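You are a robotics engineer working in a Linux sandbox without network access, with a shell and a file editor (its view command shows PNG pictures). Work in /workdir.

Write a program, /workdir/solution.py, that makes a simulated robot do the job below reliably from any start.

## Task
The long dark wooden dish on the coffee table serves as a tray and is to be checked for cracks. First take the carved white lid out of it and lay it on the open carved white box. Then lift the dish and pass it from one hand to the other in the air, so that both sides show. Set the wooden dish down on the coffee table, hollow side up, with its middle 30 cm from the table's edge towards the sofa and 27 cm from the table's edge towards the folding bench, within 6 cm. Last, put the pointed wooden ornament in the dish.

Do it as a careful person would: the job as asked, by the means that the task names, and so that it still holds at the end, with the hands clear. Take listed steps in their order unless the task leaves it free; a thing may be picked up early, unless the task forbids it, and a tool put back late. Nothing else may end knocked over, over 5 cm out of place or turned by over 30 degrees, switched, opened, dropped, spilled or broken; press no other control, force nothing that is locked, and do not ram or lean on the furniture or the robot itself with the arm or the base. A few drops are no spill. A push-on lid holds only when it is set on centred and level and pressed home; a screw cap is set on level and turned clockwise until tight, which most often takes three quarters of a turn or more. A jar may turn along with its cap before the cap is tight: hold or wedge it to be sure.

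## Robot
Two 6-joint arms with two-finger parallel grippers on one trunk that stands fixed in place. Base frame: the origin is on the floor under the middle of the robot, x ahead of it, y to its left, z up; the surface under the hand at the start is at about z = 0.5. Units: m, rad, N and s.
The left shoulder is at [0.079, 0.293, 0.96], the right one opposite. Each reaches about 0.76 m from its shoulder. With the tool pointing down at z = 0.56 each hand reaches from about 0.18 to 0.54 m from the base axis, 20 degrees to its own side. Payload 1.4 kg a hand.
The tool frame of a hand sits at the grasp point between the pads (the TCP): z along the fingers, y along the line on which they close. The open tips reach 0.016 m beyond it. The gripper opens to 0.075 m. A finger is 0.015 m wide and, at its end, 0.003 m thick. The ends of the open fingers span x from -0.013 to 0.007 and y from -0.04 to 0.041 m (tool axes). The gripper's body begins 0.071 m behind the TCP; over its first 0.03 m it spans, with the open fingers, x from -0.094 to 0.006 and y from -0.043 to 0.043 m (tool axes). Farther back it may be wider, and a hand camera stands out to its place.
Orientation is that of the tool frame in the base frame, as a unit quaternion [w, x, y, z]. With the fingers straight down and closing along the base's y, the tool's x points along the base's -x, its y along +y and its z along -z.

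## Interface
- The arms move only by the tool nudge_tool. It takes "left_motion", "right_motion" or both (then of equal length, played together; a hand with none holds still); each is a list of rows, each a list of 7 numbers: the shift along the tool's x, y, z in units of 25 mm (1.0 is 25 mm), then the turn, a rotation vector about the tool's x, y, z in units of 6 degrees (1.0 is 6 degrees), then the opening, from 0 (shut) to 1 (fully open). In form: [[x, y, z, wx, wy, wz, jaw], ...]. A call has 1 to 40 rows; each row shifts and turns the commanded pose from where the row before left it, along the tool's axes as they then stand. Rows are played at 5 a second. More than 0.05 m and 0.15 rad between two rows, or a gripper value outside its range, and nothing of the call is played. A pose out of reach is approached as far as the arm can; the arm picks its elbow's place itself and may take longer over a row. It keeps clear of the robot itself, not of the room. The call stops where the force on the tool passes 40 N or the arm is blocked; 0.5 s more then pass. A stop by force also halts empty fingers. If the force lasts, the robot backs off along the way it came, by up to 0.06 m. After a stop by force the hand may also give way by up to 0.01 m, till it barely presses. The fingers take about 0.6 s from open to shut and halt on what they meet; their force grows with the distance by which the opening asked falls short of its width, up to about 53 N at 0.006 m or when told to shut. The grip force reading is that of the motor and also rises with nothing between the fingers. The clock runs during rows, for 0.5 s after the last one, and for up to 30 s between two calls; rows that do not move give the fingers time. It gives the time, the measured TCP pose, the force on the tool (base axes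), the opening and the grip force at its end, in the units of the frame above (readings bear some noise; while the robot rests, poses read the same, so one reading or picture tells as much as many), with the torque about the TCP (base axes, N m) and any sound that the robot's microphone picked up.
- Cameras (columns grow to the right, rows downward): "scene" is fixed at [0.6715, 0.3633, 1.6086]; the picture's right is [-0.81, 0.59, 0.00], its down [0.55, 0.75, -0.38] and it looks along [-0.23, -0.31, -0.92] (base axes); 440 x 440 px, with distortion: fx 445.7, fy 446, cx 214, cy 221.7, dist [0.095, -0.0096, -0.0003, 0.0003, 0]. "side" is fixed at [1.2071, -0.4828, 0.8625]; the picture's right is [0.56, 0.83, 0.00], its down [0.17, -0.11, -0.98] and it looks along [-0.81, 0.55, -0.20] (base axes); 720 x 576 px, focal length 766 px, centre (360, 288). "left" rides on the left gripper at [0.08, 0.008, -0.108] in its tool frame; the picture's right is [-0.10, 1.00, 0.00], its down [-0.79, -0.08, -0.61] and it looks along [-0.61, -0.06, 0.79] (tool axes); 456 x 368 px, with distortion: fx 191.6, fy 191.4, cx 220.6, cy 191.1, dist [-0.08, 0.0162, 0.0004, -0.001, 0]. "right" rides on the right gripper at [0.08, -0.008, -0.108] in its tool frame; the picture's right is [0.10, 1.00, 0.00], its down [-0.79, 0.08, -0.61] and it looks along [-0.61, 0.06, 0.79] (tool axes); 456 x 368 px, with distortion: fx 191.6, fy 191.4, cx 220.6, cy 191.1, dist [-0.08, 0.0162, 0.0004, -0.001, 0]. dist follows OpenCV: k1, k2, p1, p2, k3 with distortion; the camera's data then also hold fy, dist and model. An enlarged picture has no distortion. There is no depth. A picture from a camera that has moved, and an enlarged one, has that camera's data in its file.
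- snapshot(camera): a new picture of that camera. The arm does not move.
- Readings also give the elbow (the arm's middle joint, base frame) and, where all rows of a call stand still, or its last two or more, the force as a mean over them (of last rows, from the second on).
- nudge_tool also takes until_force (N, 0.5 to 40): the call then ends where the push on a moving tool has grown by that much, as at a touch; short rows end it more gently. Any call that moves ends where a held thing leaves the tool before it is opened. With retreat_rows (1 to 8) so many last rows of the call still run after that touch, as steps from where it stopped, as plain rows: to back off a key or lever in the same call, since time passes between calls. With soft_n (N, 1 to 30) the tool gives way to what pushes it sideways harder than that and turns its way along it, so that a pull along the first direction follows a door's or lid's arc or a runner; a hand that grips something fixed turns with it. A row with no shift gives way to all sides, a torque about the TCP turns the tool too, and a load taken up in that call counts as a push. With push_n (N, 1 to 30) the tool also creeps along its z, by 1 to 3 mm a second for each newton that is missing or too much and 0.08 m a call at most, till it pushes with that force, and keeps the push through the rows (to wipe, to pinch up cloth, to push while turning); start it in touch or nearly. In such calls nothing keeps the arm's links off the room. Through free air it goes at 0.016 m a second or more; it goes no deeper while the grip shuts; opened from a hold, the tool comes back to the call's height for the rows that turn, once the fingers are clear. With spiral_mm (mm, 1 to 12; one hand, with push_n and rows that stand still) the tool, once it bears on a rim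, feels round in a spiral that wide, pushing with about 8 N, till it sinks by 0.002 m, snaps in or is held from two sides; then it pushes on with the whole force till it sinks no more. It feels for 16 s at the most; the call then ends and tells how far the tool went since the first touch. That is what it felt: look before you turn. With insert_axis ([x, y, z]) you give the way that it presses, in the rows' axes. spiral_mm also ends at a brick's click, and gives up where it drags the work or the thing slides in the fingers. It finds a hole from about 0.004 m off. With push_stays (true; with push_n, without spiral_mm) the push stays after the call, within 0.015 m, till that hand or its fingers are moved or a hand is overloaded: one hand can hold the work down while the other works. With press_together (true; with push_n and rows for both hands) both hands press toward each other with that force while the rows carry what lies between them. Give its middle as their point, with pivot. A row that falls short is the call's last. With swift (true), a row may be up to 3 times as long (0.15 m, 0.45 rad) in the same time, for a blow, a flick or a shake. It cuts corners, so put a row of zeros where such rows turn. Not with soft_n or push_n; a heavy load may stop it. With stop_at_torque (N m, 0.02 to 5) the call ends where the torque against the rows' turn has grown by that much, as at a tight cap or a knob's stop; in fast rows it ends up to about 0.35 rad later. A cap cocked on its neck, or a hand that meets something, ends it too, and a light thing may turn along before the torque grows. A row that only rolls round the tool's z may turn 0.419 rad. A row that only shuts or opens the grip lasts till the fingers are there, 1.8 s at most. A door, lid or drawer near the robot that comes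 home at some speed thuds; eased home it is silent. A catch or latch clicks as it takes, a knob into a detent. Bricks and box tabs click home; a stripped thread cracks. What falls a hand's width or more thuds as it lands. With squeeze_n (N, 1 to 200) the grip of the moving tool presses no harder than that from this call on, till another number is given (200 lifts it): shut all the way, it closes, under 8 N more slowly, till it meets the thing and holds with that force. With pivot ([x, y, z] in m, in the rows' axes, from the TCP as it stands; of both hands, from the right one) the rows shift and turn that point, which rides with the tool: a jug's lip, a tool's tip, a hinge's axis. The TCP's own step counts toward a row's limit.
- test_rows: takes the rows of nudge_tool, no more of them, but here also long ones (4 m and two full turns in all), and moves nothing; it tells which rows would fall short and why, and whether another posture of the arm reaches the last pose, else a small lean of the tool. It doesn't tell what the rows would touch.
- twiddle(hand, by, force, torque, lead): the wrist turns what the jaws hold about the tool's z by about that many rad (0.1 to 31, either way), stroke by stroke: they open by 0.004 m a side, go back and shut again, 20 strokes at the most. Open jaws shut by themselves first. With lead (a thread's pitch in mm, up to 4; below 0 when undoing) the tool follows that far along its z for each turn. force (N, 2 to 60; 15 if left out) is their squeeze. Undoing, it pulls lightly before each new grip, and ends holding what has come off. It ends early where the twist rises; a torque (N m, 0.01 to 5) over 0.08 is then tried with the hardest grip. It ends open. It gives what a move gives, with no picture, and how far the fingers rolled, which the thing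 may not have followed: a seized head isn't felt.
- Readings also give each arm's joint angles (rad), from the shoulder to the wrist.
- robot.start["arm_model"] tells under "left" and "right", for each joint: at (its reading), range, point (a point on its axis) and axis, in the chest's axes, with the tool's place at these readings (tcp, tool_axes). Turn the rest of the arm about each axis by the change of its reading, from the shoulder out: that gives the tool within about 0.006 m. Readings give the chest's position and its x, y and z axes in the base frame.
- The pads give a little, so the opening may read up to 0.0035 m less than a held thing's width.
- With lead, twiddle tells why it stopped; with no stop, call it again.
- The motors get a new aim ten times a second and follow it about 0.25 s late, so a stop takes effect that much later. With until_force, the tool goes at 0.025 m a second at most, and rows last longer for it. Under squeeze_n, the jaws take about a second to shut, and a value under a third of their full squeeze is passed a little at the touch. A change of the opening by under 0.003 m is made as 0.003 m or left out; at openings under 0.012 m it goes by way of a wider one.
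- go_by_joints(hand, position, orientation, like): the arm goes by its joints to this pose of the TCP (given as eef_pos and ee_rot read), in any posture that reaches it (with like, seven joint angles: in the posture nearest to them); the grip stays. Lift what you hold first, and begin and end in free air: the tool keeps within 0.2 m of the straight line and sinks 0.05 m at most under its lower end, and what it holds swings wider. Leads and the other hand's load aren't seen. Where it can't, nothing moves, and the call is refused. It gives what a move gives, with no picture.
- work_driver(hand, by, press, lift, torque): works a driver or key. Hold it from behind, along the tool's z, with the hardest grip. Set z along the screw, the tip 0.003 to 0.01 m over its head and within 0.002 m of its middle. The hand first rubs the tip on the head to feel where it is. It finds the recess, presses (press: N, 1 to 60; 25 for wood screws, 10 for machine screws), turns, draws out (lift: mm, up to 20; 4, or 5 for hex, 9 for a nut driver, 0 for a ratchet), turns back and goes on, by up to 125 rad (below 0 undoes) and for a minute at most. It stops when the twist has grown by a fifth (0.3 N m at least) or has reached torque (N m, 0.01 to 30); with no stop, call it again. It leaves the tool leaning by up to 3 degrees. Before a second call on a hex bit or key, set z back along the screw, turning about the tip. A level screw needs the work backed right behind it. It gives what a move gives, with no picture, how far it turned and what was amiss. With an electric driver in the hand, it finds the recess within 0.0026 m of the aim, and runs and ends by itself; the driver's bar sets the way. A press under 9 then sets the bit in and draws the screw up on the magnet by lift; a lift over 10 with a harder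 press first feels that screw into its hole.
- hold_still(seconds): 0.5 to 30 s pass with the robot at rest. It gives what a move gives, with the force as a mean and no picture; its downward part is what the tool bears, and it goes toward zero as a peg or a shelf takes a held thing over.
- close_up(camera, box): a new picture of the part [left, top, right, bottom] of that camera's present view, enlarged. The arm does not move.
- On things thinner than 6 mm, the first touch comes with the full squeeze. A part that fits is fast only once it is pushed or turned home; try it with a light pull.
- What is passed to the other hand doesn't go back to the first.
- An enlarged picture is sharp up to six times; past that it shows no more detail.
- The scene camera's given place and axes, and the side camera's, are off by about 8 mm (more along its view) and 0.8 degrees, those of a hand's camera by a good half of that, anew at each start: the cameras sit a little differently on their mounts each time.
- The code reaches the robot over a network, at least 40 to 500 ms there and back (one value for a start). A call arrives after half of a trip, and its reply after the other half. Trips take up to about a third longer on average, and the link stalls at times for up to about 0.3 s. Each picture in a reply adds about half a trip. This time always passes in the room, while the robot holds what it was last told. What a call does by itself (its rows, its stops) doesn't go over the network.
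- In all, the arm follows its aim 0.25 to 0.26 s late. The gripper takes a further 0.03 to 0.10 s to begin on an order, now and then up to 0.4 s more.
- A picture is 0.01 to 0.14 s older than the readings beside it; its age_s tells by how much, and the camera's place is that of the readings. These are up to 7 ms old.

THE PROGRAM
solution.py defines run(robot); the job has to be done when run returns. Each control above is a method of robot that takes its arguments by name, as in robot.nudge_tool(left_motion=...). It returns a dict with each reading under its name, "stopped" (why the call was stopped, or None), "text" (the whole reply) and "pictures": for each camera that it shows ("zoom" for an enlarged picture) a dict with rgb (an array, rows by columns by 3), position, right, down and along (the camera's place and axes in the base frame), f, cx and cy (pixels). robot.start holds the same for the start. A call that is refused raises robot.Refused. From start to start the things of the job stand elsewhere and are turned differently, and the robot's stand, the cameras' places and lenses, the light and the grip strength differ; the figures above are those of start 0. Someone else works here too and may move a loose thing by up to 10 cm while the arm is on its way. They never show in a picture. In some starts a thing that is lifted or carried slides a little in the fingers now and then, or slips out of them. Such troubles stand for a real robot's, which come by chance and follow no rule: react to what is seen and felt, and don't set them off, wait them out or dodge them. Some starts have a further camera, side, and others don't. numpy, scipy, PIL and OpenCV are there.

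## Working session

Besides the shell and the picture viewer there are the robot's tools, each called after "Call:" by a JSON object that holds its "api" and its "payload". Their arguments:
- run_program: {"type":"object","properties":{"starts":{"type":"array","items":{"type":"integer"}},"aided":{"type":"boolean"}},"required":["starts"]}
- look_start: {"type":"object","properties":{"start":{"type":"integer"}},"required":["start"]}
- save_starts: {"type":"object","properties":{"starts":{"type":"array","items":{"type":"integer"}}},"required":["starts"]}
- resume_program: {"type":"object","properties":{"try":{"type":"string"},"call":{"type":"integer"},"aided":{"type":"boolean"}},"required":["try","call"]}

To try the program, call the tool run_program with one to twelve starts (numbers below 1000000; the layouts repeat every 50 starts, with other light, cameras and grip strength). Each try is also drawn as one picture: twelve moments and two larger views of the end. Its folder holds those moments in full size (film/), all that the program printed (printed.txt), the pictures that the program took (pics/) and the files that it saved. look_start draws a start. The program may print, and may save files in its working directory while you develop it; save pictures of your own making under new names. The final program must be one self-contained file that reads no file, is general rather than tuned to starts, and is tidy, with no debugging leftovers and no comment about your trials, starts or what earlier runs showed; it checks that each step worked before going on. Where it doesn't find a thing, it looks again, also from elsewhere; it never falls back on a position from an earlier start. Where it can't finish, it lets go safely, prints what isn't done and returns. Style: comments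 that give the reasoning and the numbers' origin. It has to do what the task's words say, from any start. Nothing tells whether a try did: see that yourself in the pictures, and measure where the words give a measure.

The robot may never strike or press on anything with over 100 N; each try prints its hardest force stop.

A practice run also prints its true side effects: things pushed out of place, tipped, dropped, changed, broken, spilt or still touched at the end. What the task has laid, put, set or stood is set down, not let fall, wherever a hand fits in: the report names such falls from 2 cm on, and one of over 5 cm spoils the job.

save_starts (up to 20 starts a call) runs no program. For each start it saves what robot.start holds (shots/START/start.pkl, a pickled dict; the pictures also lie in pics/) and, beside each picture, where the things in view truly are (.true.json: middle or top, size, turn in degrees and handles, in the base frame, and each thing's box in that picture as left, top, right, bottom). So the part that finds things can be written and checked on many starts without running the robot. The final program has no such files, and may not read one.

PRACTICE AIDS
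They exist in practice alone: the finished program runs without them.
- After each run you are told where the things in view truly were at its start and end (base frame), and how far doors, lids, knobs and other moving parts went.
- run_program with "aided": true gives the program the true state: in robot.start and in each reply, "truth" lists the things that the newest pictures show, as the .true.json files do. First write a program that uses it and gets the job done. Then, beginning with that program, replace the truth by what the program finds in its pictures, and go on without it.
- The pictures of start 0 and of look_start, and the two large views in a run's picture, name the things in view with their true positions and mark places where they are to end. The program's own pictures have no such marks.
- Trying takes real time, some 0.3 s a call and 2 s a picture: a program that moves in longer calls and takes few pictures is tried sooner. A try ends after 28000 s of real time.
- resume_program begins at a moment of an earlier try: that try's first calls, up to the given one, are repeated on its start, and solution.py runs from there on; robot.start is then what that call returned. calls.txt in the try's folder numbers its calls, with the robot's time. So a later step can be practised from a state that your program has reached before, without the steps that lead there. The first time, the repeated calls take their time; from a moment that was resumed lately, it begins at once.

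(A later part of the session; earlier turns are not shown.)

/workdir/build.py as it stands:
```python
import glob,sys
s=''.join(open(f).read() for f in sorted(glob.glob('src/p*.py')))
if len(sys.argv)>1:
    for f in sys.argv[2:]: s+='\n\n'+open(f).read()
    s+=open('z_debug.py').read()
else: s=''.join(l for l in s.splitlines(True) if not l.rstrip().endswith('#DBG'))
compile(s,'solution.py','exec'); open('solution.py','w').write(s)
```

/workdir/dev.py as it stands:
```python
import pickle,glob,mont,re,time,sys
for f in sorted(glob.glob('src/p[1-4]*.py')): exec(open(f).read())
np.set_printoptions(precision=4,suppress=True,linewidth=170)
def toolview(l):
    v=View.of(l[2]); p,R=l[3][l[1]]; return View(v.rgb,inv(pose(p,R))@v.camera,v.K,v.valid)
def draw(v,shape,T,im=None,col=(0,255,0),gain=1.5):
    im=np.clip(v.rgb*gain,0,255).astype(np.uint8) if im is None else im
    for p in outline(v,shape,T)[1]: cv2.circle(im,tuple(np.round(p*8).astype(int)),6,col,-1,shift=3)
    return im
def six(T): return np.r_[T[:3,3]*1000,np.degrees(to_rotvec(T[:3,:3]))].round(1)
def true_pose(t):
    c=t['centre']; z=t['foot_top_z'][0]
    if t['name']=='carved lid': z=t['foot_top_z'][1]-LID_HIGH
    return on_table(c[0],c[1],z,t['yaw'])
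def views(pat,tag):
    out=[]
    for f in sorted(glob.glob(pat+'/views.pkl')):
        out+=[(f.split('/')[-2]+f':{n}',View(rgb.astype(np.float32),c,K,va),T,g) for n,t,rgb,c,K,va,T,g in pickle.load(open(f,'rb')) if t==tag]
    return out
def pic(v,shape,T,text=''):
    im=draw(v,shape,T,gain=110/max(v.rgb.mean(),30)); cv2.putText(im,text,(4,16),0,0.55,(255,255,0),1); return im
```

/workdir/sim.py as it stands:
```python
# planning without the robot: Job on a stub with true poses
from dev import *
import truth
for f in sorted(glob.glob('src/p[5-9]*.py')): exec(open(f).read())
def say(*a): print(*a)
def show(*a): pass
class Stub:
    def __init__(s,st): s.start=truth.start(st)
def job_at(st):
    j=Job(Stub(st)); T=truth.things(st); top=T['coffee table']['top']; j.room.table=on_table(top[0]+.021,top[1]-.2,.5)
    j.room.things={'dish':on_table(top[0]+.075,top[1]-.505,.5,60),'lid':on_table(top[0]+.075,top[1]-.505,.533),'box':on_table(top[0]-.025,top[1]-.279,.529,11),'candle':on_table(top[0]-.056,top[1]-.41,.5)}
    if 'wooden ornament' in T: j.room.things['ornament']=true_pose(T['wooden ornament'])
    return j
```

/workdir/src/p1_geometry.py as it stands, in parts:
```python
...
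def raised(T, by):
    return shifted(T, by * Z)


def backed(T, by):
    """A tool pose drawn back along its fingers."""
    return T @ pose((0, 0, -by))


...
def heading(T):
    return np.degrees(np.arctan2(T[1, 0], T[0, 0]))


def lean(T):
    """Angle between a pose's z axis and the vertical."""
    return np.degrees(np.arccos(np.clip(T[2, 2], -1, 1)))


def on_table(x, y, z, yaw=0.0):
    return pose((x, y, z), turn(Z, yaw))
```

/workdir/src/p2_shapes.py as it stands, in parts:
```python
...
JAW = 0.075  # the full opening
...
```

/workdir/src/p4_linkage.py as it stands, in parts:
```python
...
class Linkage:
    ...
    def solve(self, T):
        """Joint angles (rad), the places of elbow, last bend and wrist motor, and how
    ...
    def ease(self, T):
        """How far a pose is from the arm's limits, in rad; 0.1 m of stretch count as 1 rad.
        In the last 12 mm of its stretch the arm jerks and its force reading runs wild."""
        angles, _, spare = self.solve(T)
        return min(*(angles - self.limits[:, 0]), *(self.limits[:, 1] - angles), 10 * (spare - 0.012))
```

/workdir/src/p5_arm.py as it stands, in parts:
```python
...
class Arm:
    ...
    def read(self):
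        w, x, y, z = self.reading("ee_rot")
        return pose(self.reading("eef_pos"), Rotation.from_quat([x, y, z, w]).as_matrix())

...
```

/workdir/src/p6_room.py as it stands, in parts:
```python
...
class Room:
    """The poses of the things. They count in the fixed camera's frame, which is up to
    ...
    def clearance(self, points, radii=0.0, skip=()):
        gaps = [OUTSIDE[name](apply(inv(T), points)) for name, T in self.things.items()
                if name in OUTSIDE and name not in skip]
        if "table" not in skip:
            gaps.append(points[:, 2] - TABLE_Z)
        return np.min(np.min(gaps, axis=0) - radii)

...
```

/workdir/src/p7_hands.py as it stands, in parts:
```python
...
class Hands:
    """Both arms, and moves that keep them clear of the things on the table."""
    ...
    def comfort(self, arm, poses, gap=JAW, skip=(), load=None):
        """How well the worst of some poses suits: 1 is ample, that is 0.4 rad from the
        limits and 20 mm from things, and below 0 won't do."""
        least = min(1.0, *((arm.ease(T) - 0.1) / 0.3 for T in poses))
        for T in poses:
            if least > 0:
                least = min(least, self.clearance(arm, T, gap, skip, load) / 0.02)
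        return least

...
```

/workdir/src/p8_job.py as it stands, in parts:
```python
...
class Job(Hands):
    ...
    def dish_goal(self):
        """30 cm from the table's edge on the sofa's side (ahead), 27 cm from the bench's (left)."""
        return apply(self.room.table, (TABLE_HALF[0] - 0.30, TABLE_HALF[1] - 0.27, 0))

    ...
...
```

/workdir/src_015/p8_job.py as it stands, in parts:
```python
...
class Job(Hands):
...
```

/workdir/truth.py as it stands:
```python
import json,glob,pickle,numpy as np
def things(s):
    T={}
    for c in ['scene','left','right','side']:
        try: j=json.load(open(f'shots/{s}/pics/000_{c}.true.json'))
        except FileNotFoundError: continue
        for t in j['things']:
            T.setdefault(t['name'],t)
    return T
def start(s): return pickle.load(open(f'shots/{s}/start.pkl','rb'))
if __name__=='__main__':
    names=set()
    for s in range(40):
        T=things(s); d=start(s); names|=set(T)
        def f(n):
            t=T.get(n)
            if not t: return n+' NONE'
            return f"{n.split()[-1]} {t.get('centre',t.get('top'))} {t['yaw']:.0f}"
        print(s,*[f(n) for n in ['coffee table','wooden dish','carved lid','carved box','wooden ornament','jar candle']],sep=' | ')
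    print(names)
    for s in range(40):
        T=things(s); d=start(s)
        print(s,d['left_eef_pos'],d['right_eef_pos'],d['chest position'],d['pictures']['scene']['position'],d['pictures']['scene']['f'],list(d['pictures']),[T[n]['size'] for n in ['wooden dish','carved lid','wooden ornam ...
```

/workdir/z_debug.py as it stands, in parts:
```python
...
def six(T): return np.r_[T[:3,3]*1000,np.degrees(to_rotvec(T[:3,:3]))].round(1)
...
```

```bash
    def clearance(self, arm, T, gap, skip=(), load=None):
        least = self.room.clearance(*arm.body(T, gap), skip)
        if load:
            least = min(least, self.room.clearance(apply(T @ load.held, load.shape.corners), 0.0, skip))
        return least

    @staticmethod
    def separation(one, another):
        """The gap between two bodies, each given as points and their radii."""
        distances, nearest = cKDTree(one[0]).query(another[0])
        return np.min(distances - one[1][nearest] - another[1])

    def travel(self, arm, goal):
        """Go up, across and down, no higher than it takes to pass 40 mm from everything.
        A load is carried slowly and, if the joints allow, without tilting on the way."""
        other, routes = self.right if arm is self.left else self.left, []
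        beside = other.body(other.pose, other.gap)
        heights = sorted(product((0, 0.04, 0.08, 0.13, 0.19, 0.26), repeat=2), key=sum)
        for straight, (up, down) in product((True, False) if arm.load else (False,), heights):
            a, b = raised(arm.pose, up), raised(goal, down)
            way = arm.way(a, b, np.linspace(0, 1, 17), straight)
            if min(arm.ease(T) for T in way[0 if up else 1:]) > min(0.05, arm.ease(arm.pose)):
                room = min(self.clearance(arm, T, arm.gap, load=arm.load) for T in way)
                room = min(room, *(self.separation(beside, arm.body(T, arm.gap)) for T in way[::2]))
                routes.append((room - 0.01, straight, up, down, a, b))
                if room > 0.04:
                    break
        straight, up, down, a, b = best_of(routes, f"the {arm.name} arm has no free way")
        say(arm.name, "travel", straight, up, down)  #DBG
        if up:
            arm.move(a)
        arm.move(b, STEADY if arm.load else BRISK, straight)
        if down:
            arm.move(goal)

    def parking(self, arm):
        """Beside the table, where the arm hides nothing from the fixed camera."""
        side = 1 if arm is self.left else -1
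        goal = pose((0.2, 0.55 * side, 0.88), turn(Z, 60 * side) @ turn(Y, 20) @ DOWN)
        return shifted(goal @ pose(R=arm.skew), arm.offset)

    def parked(self, arm):
        return apart(arm.pose, self.parking(arm))[0] < 0.03

    def park(self, arm):
        if not self.parked(arm):
            self.travel(arm, self.parking(arm))

    def survey(self):
        """Find all things with the fixed camera. What it misses, a hand's camera looks for
        from above the table's one half and then the other."""
        if self.room.table is None:
            self.room.table = self.camera.find_table()
        missing = self.room.search(self.camera.look, list(SHAPES))
        for arm, side in ((self.left, 1), (self.right, -1)):
            if missing:
                over = apply(self.room.table, (-0.1, 0.2 * side, 0.33))
                self.travel(arm, pose(over, turn(Y, 10) @ DOWN))
                found = self.sight(arm, TABLE, self.room.table, 0.05, 3)
                if found.share > 0.3:
                    arm.is_at(self.room.table @ inv(found.T) @ arm.pose)
                missing = self.room.search(arm.look, missing)
                self.park(arm)
        if missing:
            raise Setback("not found: " + ", ".join(missing))

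    def sight(self, arm, shape, guess, reach, slack):
        """Find a shape with a hand's camera, within `reach` m and `slack` degrees of a guess."""
        middle = apply(guess, shape.middle)
        view = arm.look(middle, shape.radius + reach)
        if arm.load:
            view.hide(arm.load.shape, arm.pose @ arm.load.held, 4)
        towards = unit(middle - view.eye)
        poses = [shifted(about(middle, turn(Z, angle)) @ guess, towards * depth)
                 for angle in (-slack, 0, slack) for depth in np.linspace(-0.6, 0.6, 5) * reach]
        found = settle_on(view, shape, poses, reach, max(0.0009, shape.radius / 100),
                          (reach / 4,) * 3 + (slack * 0.7,) * 3, keep=10, level=False)
        say(arm.name, "sees", name_of(shape), six(found.T @ inv(guess))[3:], ((found.T - guess)[:3, 3] * 1000).round(1), f"{found.share:.2f}", found.count)  #DBG
        show(view, shape, found.T, name_of(shape), guess)  #DBG
        return found

    def register(self, arm, name, reach, slack):
        """Correct the arm's belief so that a thing which it sees is where it is known to be.
        If that takes more than `reach` m, it is the thing that has been moved."""
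        shape, known = SHAPES[name], self.room.things[name]
        found = self.sight(arm, shape, known, reach, slack)
        if found.share < ENOUGH[name] or level_distance(found.T, known) > reach:
            raise Setback(f"the {name} is not seen where it was")
        arm.is_at(known @ inv(found.T) @ arm.pose)
        say("   offset", (arm.offset * 1000).round(1), "skew", six(pose(R=arm.skew))[3:])  #DBG

    def take(self, arm, name, grip, gaps):
        """Shut the fingers, and see by their gap that they hold the thing."""
        before = arm.opening * JAW
        arm.grip(0)
        say("gap", arm.gap, arm.reading("grip_force"))  #DBG
        if not gaps[0] < arm.gap < gaps[1]:
            arm.grip(before)
            raise Setback(f"the {arm.name} hand missed the {name}")
        arm.load = Load(name, inv(grip), before, self.room.things.pop(name))

    def check_load(self, arm):
        """See how the load lies now. It may have slid, or swivelled between the pads."""
        shape, held = arm.load.shape, arm.load.held
        if arm.gap < EMPTY:
            raise Setback(f"the {arm.load.name} has slipped out")
        view = arm.look(apply(arm.pose @ held, shape.middle), shape.radius + 0.01)
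        poses = [arm.pose @ about(PAD, turn(Y, a) @ turn(X, b)) @ held
                 for a in (0, -5, 5, -10, 10, -16, 16) for b in (0, -5, 5)]
        found = settle_on(view, shape, poses, 0.01, max(0.0009, shape.radius / 100), (0.004,) * 3 + (3,) * 3,
                          keep=10, level=False, pivot=apply(arm.pose, PAD))
        say(arm.name, "holds", six(pose(-PAD) @ inv(arm.pose) @ found.T @ inv(held) @ pose(PAD)), f"{found.share:.2f}", found.count, arm.gap)  #DBG
        show(view, shape, found.T, "held" + arm.load.name, arm.pose @ held)  #DBG
        if found.share > 0.3:
            arm.load.held = inv(arm.pose) @ found.T

    def carry_to(self, arm, T):
        """Bring the load to a pose; the second go makes up for what it slid and sagged."""
        self.travel(arm, arm.load.tool_for(T))
        self.check_load(arm)
        if arm.ease(arm.load.tool_for(T)) > 0.03:
            arm.move(arm.load.tool_for(T))

    def lower(self, arm, most, short):
        """Sink in 5 mm steps till the hand has fallen `short` m behind its aim: the load
        then rests. The arm is so soft that 10 mm mean only some 4 N; its force reading,
        with 5 N of friction in it, could not tell that."""
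        start, behind = arm.pose, 0.0
        while behind < short:
            before = arm.pose[2, 3]
            if start[2, 3] - before > most or arm.gap < EMPTY:
                raise Setback(f"the {arm.load.name} does not come to rest")
            arm.move(raised(start, before - start[2, 3] - 0.005), GENTLE, boldness=0.8)
            behind = max(0.0, behind + 0.004 - (before - arm.pose[2, 3]))
            say("   lower", round(arm.pose[2, 3], 4), round(behind, 4), arm.reading("wrist_force"))  #DBG
        arm.relieve(behind)

    def release(self, arm, gap=None):
        """Open by a little first, so that the thing settles while the pads still guide it."""
        load, arm.load = arm.load, None
        self.room.things[load.name] = arm.pose @ load.held
        arm.grip(arm.gap + 0.005)
        arm.grip(gap or load.gap)

    def back_off(self, arm):
        """Draw the fingers out along their length, as far as the joints allow up to 70 mm."""
        least = min(0.03, arm.ease(arm.pose))
        for by in (0.07, 0.05, 0.03):
            if arm.ease(backed(arm.pose, by)) > least:
                return arm.move(backed(arm.pose, by), GENTLE)

    def free_hands(self):
        """After a setback: empty hands withdraw, and a load goes back to a safe place."""
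        for arm in self.arms:
            if arm.load:
                arm.grip(0)
                arm.load = arm.load if arm.gap > EMPTY else None
        for arm in sorted(self.arms, key=lambda arm: arm.load is not None):
            if arm.load:
                self.carry_to(arm, raised(arm.load.home, 0.045))
                self.lower(arm, 0.09, 0.008)
                self.release(arm)
            if not self.parked(arm):
                self.back_off(arm)
                self.park(arm)
            arm.is_at(arm.read)  # what it had learnt may rest on a thing that was moved
EOF
cat > src/p8_job.py <<'EOF'


# --------------------------------------------------------------------------------------
# The job.
# --------------------------------------------------------------------------------------

def lid_grip(quarter, tilt, under):
    """The tool in the lid's frame: across two edges, leaning about the line of closing,
    its tips so far under the plate."""
    R = turn(Z, 90 * quarter) @ turn(Y, -tilt) @ DOWN
    return pose(-under * Z - R @ FINGERTIP, R)


def dish_grip(x, y, bearing, flip):
    """The tool in the dish's frame: one finger on the wall at (x, y) and one under it, both
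    pointing along a bearing. `flip` tells which finger is on top."""
    slopes = [(dish_surface(x + a, y + b) - dish_surface(x - a, y - b)) / 2e-4 for a, b in 1e-4 * np.eye(2)]
    along = turn(Z, bearing) @ X
    R = axes_from(along + Z * (along[:2] @ slopes), flip * np.array([-slopes[0], -slopes[1], 1]))
    return pose((x, y, dish_surface(x, y) - DISH_WALL / 2) - R @ PAD, R)


HALF_TURN = pose(R=turn(Z, 180))  # the dish is the same both ways round
DISH_GAPS = (EMPTY, 0.016)  # its wall is 5 mm thick, and curved between flat pads
DISH_OPEN, DISH_LOOSE = 0.05, 0.022  # the fingers' gap at its ends or in the air, and near the table


def end_grips():
    """Grips on the dish's raised ends, which leave room for a hand, with their merits."""
    for end, bearing, flip in product((np.eye(4), HALF_TURN), (0, -15, 15, -30, 30), (1, -1)):
        yield 1 - abs(bearing) / 60, end @ dish_grip(-0.192, 0, bearing, flip)


def side_grips():
    """Grips on a side, clear of the feet. The nearer the middle, the less torque they bear."""
    for x, oblique, flip in product((-0.075, -0.025, 0, 0.025, 0.075), (-30, -15, 0, 15, 30), (1, -1)):
        yield 1 - 4 * abs(x) - abs(oblique) / 300, dish_grip(x, dish_half_width(x) - 0.014, oblique - 90, flip)


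def ornament_grips(upright):
    """Merit, tool pose in the ornament's frame, and the gap that it shuts to. The flat faces
    are pinched above the ball. The narrow sides are taken where they run parallel, with the
    tool so far over that the point stays 8 mm off the hand's body."""
    for half_turn in (0, 180):
        for tilt in range(0, 71, 7) if upright else ():
            R = turn(Z, half_turn) @ turn(Y, -tilt) @ DOWN
            yield 1.0, pose((0.007, 0, 0.108) - R @ PAD, R), 0.03
        for tilt in range(58, 80, 4) if upright else range(50, 131, 10):
            R = turn(Z, half_turn + 90) @ turn(Y, -tilt) @ DOWN
            yield 0.6, pose((0.005, 0, 0.081 if upright else 0.066) - R @ (PAD + 0.011 * Z), R), 0.061


class Job(Hands):

    def __init__(self, robot):
        super().__init__(robot)
        self.passed = False

    # ---- the lid

    def lid_on_box(self):
        """Centred within 10 mm and square within 12 degrees, it covers the opening."""
        own = inv(self.room.things["box"]) @ self.room.things["lid"]
        return np.hypot(*own[:2, 3]) < 0.01 and abs((heading(own) + 45) % 90 - 45) < 12

    def plan_lid(self, arms):
        lid, seat = self.room.things["lid"], self.room.things["box"] @ pose(BOX_HIGH * Z)
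        # In the dish there are 6 mm of room under its edges, on the table or the box none.
        under = 0.003 if over_dish(apply(inv(self.room.things["dish"]), [lid[:3, 3]]))[0] else -0.001
        plans = []
        for arm, quarter, tilt in product(arms, range(4), range(0, 61, 3)):
            grip = lid_grip(quarter, tilt, under)
            pick = self.comfort(arm, [lid @ grip, raised(lid @ grip, 0.08)], skip=("dish", "table", "box"))
            if pick > 0 and self.clearance(arm, raised(lid @ grip, 0.012), JAW) > 0:
                for spin in range(4):
                    place = seat @ pose(R=turn(Z, 90 * spin))
                    put = self.comfort(arm, [place @ grip, raised(place @ grip, 0.08)], skip=("box",))
                    plans.append((min(pick, put) * (1 - abs(tilt - 24) / 100), arm, grip, place))
        return best_of(plans, "no hand reaches both lid and box")

    def lay_lid(self):
        lid = self.room.things["lid"]
        arm, grip, seat = self.plan_lid(self.arms)
        arm.grip(JAW)
        self.travel(arm, raised(lid @ grip, 0.08))
        self.register(arm, "lid", 0.045, 6)
        _, grip, seat = self.plan_lid([arm])  # the arm now knows how far it has to stretch
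        say("lid tilt", round(180 - lean(grip)))  #DBG
        arm.move(raised(lid @ grip, 0.025))
        self.register(arm, "lid", 0.015, 3)
        arm.settle(raised(lid @ grip, 0.014))
        arm.move(lid @ grip, GENTLE, boldness=0.9)
        self.take(arm, "lid", grip, (0.063, 0.0705))
        arm.move(raised(lid @ grip, 0.04), GENTLE)
        self.check_load(arm)
        self.travel(arm, arm.load.tool_for(raised(seat, 0.075)))  # from here the whole rim shows
        self.register(arm, "box", 0.025, 3)
        arm.move(arm.load.tool_for(raised(seat, 0.025)))
        self.check_load(arm)
        arm.settle(arm.load.tool_for(raised(seat, 0.009)))
        arm.move(arm.load.tool_for(raised(seat, -0.003)), GENTLE, boldness=0.9)
        say("at seat", six(inv(seat) @ arm.pose @ arm.load.held))  #DBG
        self.release(arm)
        arm.move(raised(arm.pose, 0.04), GENTLE)

    # ---- the dish

    def dish_goal(self):
        """30 cm from the table's edge on the sofa's side (ahead), 27 cm from the bench's (left)."""
        return apply(self.room.table, (TABLE_HALF[0] - 0.30, TABLE_HALF[1] - 0.27, 0))

    def dish_in_place(self):
        """Of the 6 cm allowed, 1.5 cm are kept for the error of measuring."""
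        return level_distance(self.room.things["dish"], pose(self.dish_goal())) < 0.045

    def dish_landings(self, arm, grips):
        """Merit, grip and pose for the ways to set the dish down, best first. Its side is
        only 36 mm high, so it may come down on the far edge of its feet, which keeps the
        hand off the table."""
        things, landings = self.room.things, []
        dish = things.pop("dish")
        for yaw, shift in product(range(0, 360, 10), (0, 0.015)):
            goal = on_table(*(self.dish_goal() + shift * Y), yaw)
            fits = min(1.0, self.room.clearance(apply(goal, DISH.corners), skip=("table",)) / 0.035)
            ways = []
            for (merit, grip), roll in product(grips, (3, 8)) if fits > 0.3 else ():
                side = np.sign(np.round(grip[1, 3], 1 if abs(grip[0, 3]) > 0.15 else 3))
                place = goal @ about(-0.037 * side * Y, turn(X, roll * side))
                tool = place @ grip
                score = self.comfort(arm, [tool, backed(tool, 0.05), raised(tool, 0.1)], DISH_LOOSE, ("table",))
                if score > 0:
                    low = self.room.clearance(*arm.body(tool, DISH_LOOSE))
                    score = min(score, fits, 0.5 + low / 0.012)
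                    ways.append((score * (merit - roll / 50 - 8 * shift), grip, place))
            if ways:  # the ornament must still be within reach afterwards
                things["dish"] = goal
                later = max((plan[0] for plan in self.ornament_plans()), default=0)
                del things["dish"]
                landings += [(way[0] * np.clip(later / 0.3, 0.05, 1), *way[1:]) for way in ways]
        things["dish"] = dish
        return sorted((way for way in landings if way[0] > 0), key=lambda way: -way[0])

    def dish_picks(self, arm, grips, gap):
        """The grips by which an arm can lift the dish from where it stands."""
        for merit, grip in grips:
            tool = self.room.things["dish"] @ grip
            score = self.comfort(arm, [tool, backed(tool, 0.06), raised(tool, 0.12)], gap, ("dish", "table"))
            if score > 0 and self.clearance(arm, tool, gap, ("dish",)) > 0:
                yield score * merit, grip

    def plan_pass(self, giver, taker):
        """The giver's grip, the dish's pose for the passing, the taker's grip, and the landing."""
        dish = self.room.things["dish"]
        first, = best_of(self.dish_picks(giver, end_grips(), DISH_OPEN), "no end of the dish is within reach")
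        meetings = []
        for x, y, z, yaw in product((0.46, 0.52, 0.58), (-0.12, -0.06, 0, 0.06, 0.12), (0.69, 0.73),
                                    range(10, 100, 10)):
            meeting = on_table(x, y, z, yaw) @ (HALF_TURN if first[0, 3] > 0 else np.eye(4))
            tool = meeting @ first
            score = self.comfort(giver, [tool, backed(tool, 0.07)], DISH_OPEN, ("dish",), Load("dish", inv(first)))
            if score > 0.3:
                meetings.append((score * (1 - apart(meeting, dish)[0] / 2), meeting))
        plans = []
        for merit, grip, place in self.dish_landings(taker, list(side_grips()))[:40]:
            if plans and merit < max(plan[0] for plan in plans):
                break
            for (score, meeting), flipped in product(meetings, (np.eye(4), HALF_TURN)):
                tool = meeting @ flipped @ grip
                score = min(score, self.comfort(taker, [tool, backed(tool, 0.09)], DISH_OPEN, ("dish",)))
                if score > 0.2:
                    gap = self.separation(giver.body(meeting @ first, DISH_OPEN), taker.body(tool, DISH_OPEN))
                    plans.append((merit * min(score, gap / 0.05, 1), meeting, flipped @ grip, place @ flipped))
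        return first, *best_of(plans, "no way to pass the dish and set it down")

    def take_dish(self, arm, grip, gap):
        """Look from above first, against the table; then along the wall, for its height."""
        grasp = self.room.things["dish"] @ grip
        arm.grip(gap)
        rise = max(up for up in (0, 0.04, 0.08) if up == 0 or arm.ease(raised(backed(grasp, 0.08), up)) > 0.1)
        self.travel(arm, raised(backed(grasp, 0.08), rise))
        self.register(arm, "dish", 0.045, 5)
        arm.move(backed(grasp, 0.055))
        self.register(arm, "dish", 0.015, 2)
        arm.move(backed(grasp, 0.045), GENTLE)
        arm.move(grasp, GENTLE)
        self.take(arm, "dish", grip, DISH_GAPS)

    def lift_dish(self, arm):
        """Its far part droops by some 8 degrees as the grip takes the weight, so the hand tips it up."""
        tool = arm.pose
        arm.move(raised(about(tool[:3, 3], turn(np.cross(tool[:3, 2], Z), 5)) @ tool, 0.07), 2 * GENTLE)
        self.check_load(arm)

    def land_dish(self, arm, place):
        self.carry_to(arm, raised(place, 0.045))
        self.lower(arm, 0.09, 0.008)
        side_view(self, place[:3, 3], 0.3)  #DBG
        self.release(arm, DISH_LOOSE)
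        self.back_off(arm)

    def show_underside(self, arm, place):
        """Turn the dish about its length till it hangs from the hand with its underside
        leaning upward. Hanging, it cannot swivel out of the grip."""
        grip, plans = inv(arm.load.held), []
        sense = np.sign(grip[1, 3])
        for back, high, yaw, angle in product((0, 0.05, 0.1), (0.2, 0.24, 0.28), range(-40, 61, 20), (110, 95, 75)):
            level = on_table(place[0, 3] - back, place[1, 3] - 0.05, TABLE_Z + high, heading(place) + yaw)
            tools = [level @ about(grip[:3, 3], turn(X, sense * a)) @ grip for a in np.linspace(0, angle, 5)]
            score = min(0.8, self.comfort(arm, tools, arm.gap, load=arm.load))
            plans.append((score * angle / 110 * (1 - back - high - abs(yaw) / 500), tools[0], tools[-1]))
        level, turned = best_of(plans, "no room to turn the dish")
        say("show", six(level @ arm.load.held), round(apart(level, turned)[1]))  #DBG
        self.travel(arm, level)
        arm.move(turned, BRISK)
        side_view(self, turned[:3, 3], 0.35)  #DBG
        arm.move(level, BRISK)
        self.check_load(arm)

    def pass_dish(self):
        """The right hand lifts it by an end and the left takes it over by a side."""
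        giver, taker = self.right, self.left
        first, meeting, second, place = self.plan_pass(giver, taker)
        say("dish plan", six(first), "meet", six(meeting)[[0, 1, 2, 5]], "second", six(second)[:2], "place", six(place)[:2], round(heading(place)), round(lean(place)))  #DBG
        self.take_dish(giver, first, DISH_OPEN)
        self.lift_dish(giver)
        self.carry_to(giver, meeting)
        self.room.things["dish"] = giver.pose @ giver.load.held
        taker.offset = giver.offset.copy()  # most of it is the fixed camera's error
        self.take_dish(taker, second, DISH_OPEN)
        taker.load.home, taker.load.gap = place, DISH_LOOSE
        side_view(self, meeting[:3, 3], 0.35)  #DBG
        self.release(giver)
        self.back_off(giver)
        self.park(giver)
        del self.room.things["dish"]
        self.check_load(taker)
        self.show_underside(taker, place)
        self.passed = True
        self.land_dish(taker, place)

    def move_dish(self):
        """Put the dish right. It stays with the left hand, to which it was passed."""
        arm = self.left
        sides = [(merit / 2, half @ grip) for merit, grip in side_grips() for half in (np.eye(4), HALF_TURN)]
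        grips = [*self.dish_picks(arm, end_grips(), DISH_OPEN), *self.dish_picks(arm, sides, DISH_LOOSE)]
        landings = self.dish_landings(arm, [(0.3 + merit, grip) for merit, grip in grips])
        grip, place = best_of(landings, "the left hand cannot reach the dish")
        self.take_dish(arm, grip, DISH_OPEN if abs(grip[0, 3]) > 0.15 else DISH_LOOSE)
        self.lift_dish(arm)
        self.land_dish(arm, place)

    # ---- the ornament

    def ornament_in_dish(self):
        own = apply(inv(self.room.things["dish"]) @ self.room.things["ornament"], ORNAMENT.corners)
        return over_dish(own[own[:, 2] < own[:, 2].min() + 0.06], 0.005).all()

    def ornament_plans(self):
        """It goes to the middle of the dish as it is, upright or lying, with its width across.
        So it stands firmly on both slopes, and if it ever fell it would stay in the dish."""
        ornament = self.room.things["ornament"]
        rest = max(ORNAMENT_RESTS, key=lambda rest: rest[2, :3] @ ornament[2, :3])
        for arm, (merit, grip, gap) in product(self.arms, ornament_grips(rest is ORNAMENT_RESTS[0])):
            tool = ornament @ grip
            pick = self.comfort(arm, [tool, backed(tool, 0.07), raised(tool, 0.08)], skip=("ornament",))
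            for yaw, askew in product((90, -90), (0, -12, 12)) if pick > 0 else ():
                place = self.room.things["dish"] @ on_table(0, 0, dish_surface(0.015, 0.035), yaw + askew) @ rest
                tool = place @ grip
                put = self.comfort(arm, [tool, backed(tool, 0.06), raised(tool, 0.1)], skip=("ornament",))
                yield merit * min(pick, put) * (1 - abs(askew) / 60), arm, grip, gap, place

    def put_ornament(self):
        arm, grip, gap, place = best_of(self.ornament_plans(), "no hand reaches both ornament and dish")
        say("ornament plan", arm.name, "tilt", round(180 - lean(grip)), gap)  #DBG
        grasp = self.room.things["ornament"] @ grip
        arm.grip(JAW)
        self.travel(arm, backed(grasp, 0.11))
        self.register(arm, "ornament", 0.045, 6)
        arm.move(backed(grasp, 0.06))
        self.register(arm, "ornament", 0.015, 3)
        arm.settle(backed(grasp, 0.05))
        arm.move(grasp, GENTLE)
        self.take(arm, "ornament", grip, (gap - 0.005, gap + 0.005))
        arm.move(raised(grasp, 0.04), 2 * GENTLE)
        self.check_load(arm)
        self.travel(arm, arm.load.tool_for(raised(place, 0.1)))  # from here enough of the dish shows
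        self.register(arm, "dish", 0.025, 3)
        self.check_load(arm)
        arm.move(arm.load.tool_for(raised(place, 0.025)))
        arm.settle(arm.load.tool_for(raised(place, 0.015)))
        self.lower(arm, 0.04, 0.005)
        side_view(self, place[:3, 3], 0.2)  #DBG
        self.release(arm)
        side_view(self, place[:3, 3], 0.2)  #DBG
        self.back_off(arm)

    # ---- the whole

    def open_steps(self):
        """What the last look at the table shows to be left, in order."""
        steps = [(self.lid_on_box(), self.lay_lid, "the lid is not on the box"),
                 (self.passed, self.pass_dish, "the dish has not been passed from hand to hand"),
                 (self.dish_in_place(), self.move_dish, "the dish is not at its place"),
                 (self.ornament_in_dish(), self.put_ornament, "the ornament is not in the dish")]
        return [(step, lack) for done, step, lack in steps if not done]

    def work(self):
        """Look, do the first open step, look again. That checks each step, and it makes good
        whatever slipped or was moved. Four rounds do the job if nothing goes amiss."""
        lacking, troubled = ["nothing could be done"], False
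        for arm in self.arms:
            self.park(arm)
            arm.find_camera()
        for _ in range(14):
            try:
                if troubled:
                    self.free_hands()
                for arm in self.arms:
                    self.park(arm)
                self.survey()
                steps, troubled = self.open_steps(), False
                lacking = [lack for _, lack in steps]
                if not steps:
                    break
                say("STEP", steps[0][0].__name__)  #DBG
                steps[0][0]()
            except Setback as setback:
                say("SETBACK", setback)  #DBG
                print("Setback:", setback)
                troubled = True
        return lacking


def run(robot):
    lacking = Job(robot).work()
    print("Not done: " + "; ".join(lacking) if lacking else "Done.")
EOF
python - <<'EOF'
p='/workdir/z_debug.py'; s=open(p).read()
s=s.replace('''def say_room(room):
    say('room',*[f"{n} {(T[:3,3]*1000).round()} {heading(T):.0f} |" for n,T in room.things.items()])''','''def say_room(room,missing):
    say('room',*[f"{n} {(T[:3,3]*1000).round()} {heading(T):.0f}{' lean %.0f'%lean(T) if lean(T)>1.5 else ''} |" for n,T in room.things.items()],'MISSING' if missing else '',*missing)
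def name_of(shape): return {id(s):n for n,s in SHAPES.items()}.get(id(shape),'table')''')
s=s.replace("show(v.aimed(p,half,half/300),DISH,pose((0,0,-9)),'side')","show(v.aimed(p,half,half/300),DISH,pose((0,0,-9)),'side')\n        for n in ('wooden dish','wooden ornament'):\n            if n in DBG['truth']: t=DBG['truth'][n]; say('   TRUTH',n,t['centre'],t['yaw'],'tilt',t['tilt'])")
open(p,'w').write(s)
EOF
cat > t10.py <<'EOF'
import sim
from sim import *
from multiprocessing import Pool
sim.side_view=lambda *a:None
def one(st):
    j=job_at(st); t0=time.time(); out=[]
    if 'ornament' not in j.room.things: return f'{st} -'
    sim.say=lambda *a: out.append(' '.join(map(str,a)))
    try:
        a,g,seat=j.plan_lid(j.arms); out.append(f'lid {180-lean(g):.0f}')
        first,meeting,second,place=j.plan_pass(j.right,j.left)
        out.append(f'meet {six(meeting)[:3].round()} {heading(meeting):.0f} x {second[0,3]*1000:.0f} yaw {heading(place)%180:.0f} roll {lean(place):.0f}')
        d=j.room.things.pop('dish'); j.left.load=Load('dish',inv(second)); j.travel=lambda *a:None; j.left.move=lambda *a:None; j.check_load=lambda *a:None
        j.show_underside(j.left,place); out[-1]=out[-1].split()[-1]
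        j.room.things['dish']=levelled(place,.5); a,g,gap,p=best_of(j.ornament_plans(),'orn'); out.append(f'{a.name[0]} {gap} t{180-lean(g):.0f}')
    except Setback as e: out.append('FAIL '+str(e))
    return f"{st} {j.dish_goal()[:2].round(2)} {(j.room.things['ornament'][:2,3]-j.dish_goal()[:2]).round(2)} "+re.sub(r' +',' ','|'.join(out).replace('plan score','').replace('. ',' ').replace('.]',']'))+f' {time.time()-t0:.0f}s'
with Pool(4) as p:
    for l in p.map(one,[int(a) for a in sys.argv[1:]]): print(l)
EOF
nproc; OMP_NUM_THREADS=1 python t10.py $(seq 0 39)
```

```text
0.86 0.92 0.92 0.86 0.92 0.86 0.84 0.84 2
0 [0.49 0.38] [ 0.19 -0.22]  0.46|lid 36| 0.89| 0.55|meet [ 580 -120 730] 40 x -5 yaw 50 roll 8| 0.55|95| 0.91|l 0.03 t70 8s
1 [0.44 0.33] [ 0.2  -0.19]  0.85|lid 18| 0.9| 0.65|meet [ 580 -120 730] 40 x -5 yaw 40 roll 8| 0.53|110| 1.0|l 0.03 t49 8s
2 [0.44 0.38] [ 0.12 -0.2 ]  0.69|lid 27| 0.91| 0.66|meet [ 580 -120 730] 40 x -5 yaw 50 roll 8| 0.53|110| 1.0|l 0.03 t21 9s
3 [0.44 0.28] [ 0.14 -0.11]  0.9|lid 15| 0.65| 0.62|meet [ 580 -120 730] 60 x -4 yaw 20 roll 8| 0.59|110| 0.42|l 0.061 t58 5s
4 [0.44 0.38] [-0.02 -0.13]  0.69|lid 27| 0.91| 0.43|meet [ 580 -120 730] 50 x -3 yaw 20 roll 8| 0.53|110| 1.0|l 0.03 t0 5s
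5 [0.44 0.33] [ 0.09 -0.21]  0.85|lid 18| 0.9| 0.65|meet [ 580 -120 730] 40 x -5 yaw 40 roll 8| 0.53|110| 1.0|l 0.03 t21 10s
6 [0.44 0.33] [ 0.13 -0.2 ]  0.85|lid 18| 0.9| 0.65|meet [ 580 -120 730] 40 x -5 yaw 40 roll 8| 0.53|110| 0.46|l 0.061 t58 7s
7 [0.44 0.33] [ 0.16 -0.24]  0.85|lid 18| 0.9| 0.65|meet [ 580 -120 730] 40 x -5 yaw 40 roll 8| 0.53|110| 0.48|l 0.061 t58 8s
8 [0.49 0.38] [ 0.12 -0.1 ]  0.46|lid 36| 0.89| 0.56|meet [ 580 -120 730] 40 x -5 yaw 50 roll 8| 0.54|95| 1.0|l 0.03 t42 6s
9 [0.44 0.33] [ 0.06 -0.16]  0.85|lid 18| 0.9| 0.65|meet [ 580 -120 730] 40 x -5 yaw 40 roll 8| 0.53|110| 1.0|l 0.03 t14 8s
10 [0.44 0.28] [ 0.1  -0.13]  0.9|lid 15| 0.65| 0.62|meet [ 580 -120 730] 60 x -4 yaw 20 roll 8| 0.59|110| 1.0|l 0.03 t21 8s
11 [0.44 0.28] [ 0.16 -0.25]  0.9|lid 15| 0.65| 0.63|meet [ 580 -120 730] 60 x 5 yaw 140 roll 8| 0.56|110| 1.0|l 0.03 t63 10s
12 [0.44 0.28] [ 0.15 -0.18]  0.9|lid 15| 0.65| 0.62|meet [ 580 -120 730] 60 x -4 yaw 20 roll 8| 0.59|110| 1.0|l 0.03 t35 8s
13 [0.44 0.33] [ 0.06 -0.1 ]  0.85|lid 18| 0.9| 0.51|meet [ 580 -120 730] 40 x -5 yaw 40 roll 8| 0.57|110| 1.0|l 0.03 t0 5s
14 [0.49 0.33] [ 0.14 -0.12]  0.69|lid 27| 0.89| 0.58|meet [ 580 -120 730] 40 x -5 yaw 50 roll 8| 0.56|110| 1.0|l 0.03 t63 6s
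15 [0.44 0.33] [ 0.05 -0.12]  0.85|lid 18| 0.9| 0.65|meet [ 580 -120 730] 40 x -5 yaw 40 roll 8| 0.53|110| 1.0|l 0.03 t0 6s
16 [0.44 0.33] [ 0.09 -0.18]  0.85|lid 18| 0.9| 0.66|meet [ 580 -120 730] 40 x -5 yaw 40 roll 8| 0.53|110| 0.85|l 0.03 t42 9s
17 [0.44 0.33] [ 0.08 -0.15]  0.85|lid 18| 0.9| 0.65|meet [ 580 -120 730] 40 x -5 yaw 40 roll 8| 0.53|110| 1.0|l 0.03 t14 7s
18 [0.44 0.28] [ 0.18 -0.16]  0.9|lid 15| 0.65| 0.62|meet [ 580 -120 730] 60 x -4 yaw 20 roll 8| 0.59|110| 1.0|l 0.03 t56 8s
19 [0.44 0.33] [-0.06 -0.16]  0.69|lid 27| 0.9| 0.56|meet [ 580 -120 730] 60 x -4 yaw 30 roll 8| 0.64|110| 1.0|l 0.03 t0 6s
20 [0.44 0.38] [ 0.01 -0.11]  0.69|lid 27| 0.91| 0.32|meet [ 580 -120 730] 50 x -3 yaw 20 roll 8| 0.53|110| 1.0|l 0.03 t0 3s
21 [0.44 0.33] [ 0.16 -0.13]  0.85|lid 18| 0.9| 0.65|meet [ 580 -120 730] 40 x -5 yaw 40 roll 8| 0.53|110| 1.0|l 0.03 t49 6s
22 [0.44 0.33] [ 0.16 -0.19]  0.85|lid 18| 0.9| 0.65|meet [ 580 -120 730] 40 x -5 yaw 40 roll 8| 0.53|110| 0.48|l 0.061 t58 5s
23 [0.44 0.33] [ 0.1  -0.08]  0.85|lid 18| 0.9| 0.56|meet [ 580 -120 730] 40 x -5 yaw 50 roll 8| 0.55|95| 1.0|l 0.03 t14 4s
24 [0.44 0.33] [-0.06 -0.18]  0.76|lid 24| 0.9| 0.61|meet [ 580 -120 730] 40 x -5 yaw 40 roll 8| 0.53|110| 1.0|l 0.03 t0 6s
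25 [0.49 0.28] [ 0.19 -0.21]  0.8|lid 21| 0.64| 0.03|meet [ 580 -120 730] 60 x 5 yaw 130 roll 8| 0.53|110|FAIL orn 9s
26 [0.44 0.33] [ 0.11 -0.24]  0.85|lid 18| 0.9| 0.65|meet [ 580 -120 730] 40 x -5 yaw 40 roll 8| 0.53|110| 1.0|l 0.03 t28 10s
27 [0.44 0.38] [ 0.11 -0.17]  0.69|lid 27| 0.91| 0.43|meet [ 460 -120 690] 70 x 5 yaw 160 roll 8| 0.53|110| 0.23|l 0.061 t58 7s
28 [0.49 0.33] [ 0.05 -0.13]  0.69|lid 27| 0.89| 0.57|meet [ 580 -120 730] 40 x -5 yaw 50 roll 8| 0.56|110| 1.0|l 0.03 t21 7s
29 [0.44 0.38] [ 0.19 -0.18]  0.69|lid 27| 0.91| 0.66|meet [ 580 -120 730] 40 x -5 yaw 50 roll 8| 0.53|110| 0.61|l 0.03 t70 8s
30 [0.49 0.33] [ 0.14 -0.12]  0.69|lid 27| 0.89| 0.58|meet [ 580 -120 730] 40 x -5 yaw 50 roll 8| 0.56|110| 0.52|l 0.061 t58 4s
31 [0.44 0.28] [ 0.06 -0.13]  0.9|lid 15| 0.65| 0.62|meet [ 580 -120 730] 60 x -4 yaw 20 roll 8| 0.59|110| 1.0|l 0.03 t7 8s
32 [0.44 0.33] [ 0.13 -0.14]  0.85|lid 18| 0.9| 0.65|meet [ 580 -120 730] 40 x -5 yaw 40 roll 8| 0.53|110| 1.0|l 0.03 t28 8s
33 [0.49 0.33] [ 0.18 -0.21]  0.69|lid 27| 0.89| 0.57|meet [ 580 -120 730] 40 x -5 yaw 50 roll 8| 0.56|110| 0.37|l 0.061 t62 7s
34 [0.49 0.28] [ 0.03 -0.1 ]  0.8|lid 21| 0.64| 0.5|meet [ 580 -120 730] 60 x -4 yaw 20 roll 8| 0.64|110| 1.0|l 0.03 t14 5s
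35 [0.44 0.28] [ 0.18 -0.17]  0.9|lid 15| 0.65| 0.62|meet [ 580 -120 730] 60 x -4 yaw 20 roll 8| 0.59|110| 1.0|l 0.03 t49 8s
36 [0.44 0.23] [ 0.15 -0.17]  0.9|lid 15| 0.64| 0.59|meet [ 580 -120 730] 60 x -4 yaw 20 roll 8| 0.64|110| 0.48|l 0.061 t58 5s
37 [0.44 0.28] [ 0.1  -0.18]  0.9|lid 15| 0.65| 0.62|meet [ 580 -120 730] 60 x -4 yaw 20 roll 8| 0.59|110| 1.0|l 0.03 t28 4s
38 [0.49 0.33] [ 0.13 -0.18]  0.69|lid 27| 0.89| 0.58|meet [ 580 -120 730] 40 x -5 yaw 50 roll 8| 0.56|110| 0.4|l 0.061 t58 3s
39 [0.44 0.33] [ 0.12 -0.24]  0.85|lid 18| 0.9| 0.65|meet [ 580 -120 730] 40 x -5 yaw 40 roll 8| 0.53|110| 1.0|l 0.03 t35 6s
```

```bash
cd /workdir
cat > t13.py <<'EOF'
import sim
from sim import *
j=job_at(25); print(six(j.room.things['ornament'])); j.room.things['dish']=on_table(*j.dish_goal(),40)
o=j.room.things['ornament']
for arm in j.arms:
    for m,g,gap in ornament_grips(True):
        T=o@g
        if arm.ease(T)>-0.1: print(arm.name,gap,round(180-lean(g)),'ease',[round(arm.ease(t),2) for t in (T,backed(T,.07),raised(T,.08))],'spare',round(arm.linkage.solve(T)[2],3),'cl',round(j.clearance(arm,T,JAW,('ornament',)),3),round(j.clearance(arm,backed(T,.07),JAW,('ornament',)),3))
EOF
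python t13.py
```

```text
[678.  71. 500.   0.   0.  82.]
left 0.061 58 ease [np.float64(0.05), np.float64(0.63), np.float64(0.34)] spare 0.017 cl 0.033 0.052
left 0.061 62 ease [np.float64(0.09), np.float64(0.6), np.float64(0.4)] spare 0.021 cl 0.028 0.04
left 0.061 66 ease [np.float64(0.11), np.float64(0.55), np.float64(0.44)] spare 0.023 cl 0.029 0.029
left 0.061 70 ease [np.float64(0.11), np.float64(0.48), np.float64(0.47)] spare 0.023 cl 0.025 0.024
left 0.061 74 ease [np.float64(0.09), np.float64(0.37), np.float64(0.48)] spare 0.021 cl 0.015 0.022
left 0.061 78 ease [np.float64(0.05), np.float64(0.27), np.float64(0.47)] spare 0.017 cl 0.006 0.02
```

```bash
cd /workdir && python - <<'EOF'
p='/workdir/src/p7_hands.py'; s=open(p).read()
s=s.replace("least = min(1.0, *((arm.ease(T) - 0.1) / 0.3 for T in poses))","least = min(1.0, *((arm.ease(T) - 0.03) / 0.37 for T in poses))")
open(p,'w').write(s)
EOF
cat > t13.py <<'EOF'
import sim
from sim import *
for st in range(40):
    j=job_at(st); o=j.room.things['ornament']; j.room.things['dish']=on_table(*j.dish_goal(),40)
    d=np.hypot(o[0,3]-.06,o[1,3]-.3)
    if d<0.57: continue
    row=[]
    for yaw in range(0,180,15):
        j.room.things['ornament']=on_table(o[0,3],o[1,3],.5,yaw)
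        row.append(max((p[0] for p in j.ornament_plans()),default=-1))
    print(st,o[:2,3],f'{d:.3f} yaw {heading(o)%180:.0f}',' '.join(f'{r:5.2f}' for r in row))
EOF
python t13.py
```

```text
0 [0.682 0.157] 0.638 yaw 158  0.59  0.24 -1.00  0.03  0.30  0.37  0.34  0.19 -1.00  0.36  0.77  0.95
1 [0.637 0.141] 0.599 yaw 169  1.00  1.00  0.48  0.48  0.48  0.48  0.48  0.48  0.71  1.00  1.00  1.00
7 [0.606 0.092] 0.584 yaw 34  1.00  1.00  0.52  0.48  0.48  0.48  0.41  0.43  1.00  1.00  1.00  1.00
11 [0.606 0.027] 0.610 yaw 176  0.89  0.37  0.37  0.60  0.60  0.51  0.34  0.21  0.92  1.00  1.00  1.00
14 [0.634 0.21 ] 0.581 yaw 129  1.00  1.00  1.00  0.60  0.60  0.46  0.42  0.60  0.67  1.00  1.00  1.00
18 [0.626 0.119] 0.594 yaw 11  1.00  1.00  0.46  0.60  0.60  0.60  0.60  0.60  0.90  1.00  1.00  1.00
25 [0.678 0.071] 0.659 yaw 82 -1.00 -1.00 -1.00 -1.00  0.11  0.15  0.04 -1.00 -1.00  0.12  0.45  0.50
29 [0.627 0.197] 0.576 yaw 41  1.00  1.00  1.00  0.48  0.48  0.48  0.48  0.48  0.89  1.00  1.00  1.00
30 [0.626 0.206] 0.574 yaw 107  1.00  1.00  1.00  0.60  0.60  0.39  0.36  0.60  0.89  1.00  1.00  1.00
33 [0.673 0.119] 0.639 yaw 71  0.50  0.09 -1.00  0.10  0.33  0.42  0.34  0.10 -1.00  0.46  0.84  0.92
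35 [0.618 0.114] 0.588 yaw 179  1.00  1.00  0.56  0.60  0.60  0.60  0.60  0.60  1.00  1.00  1.00  1.00
36 [0.59  0.055] 0.584 yaw 62  1.00  0.90  0.60  0.60  0.60  0.60  0.60  0.67  1.00  1.00  1.00  1.00
38 [0.623 0.148] 0.583 yaw 85  1.00  1.00  0.82  0.60  0.60  0.60  0.60  0.05  1.00  1.00  1.00  1.00
```

```bash
cd /workdir && python build.py dev
```

```text
(no output)
```

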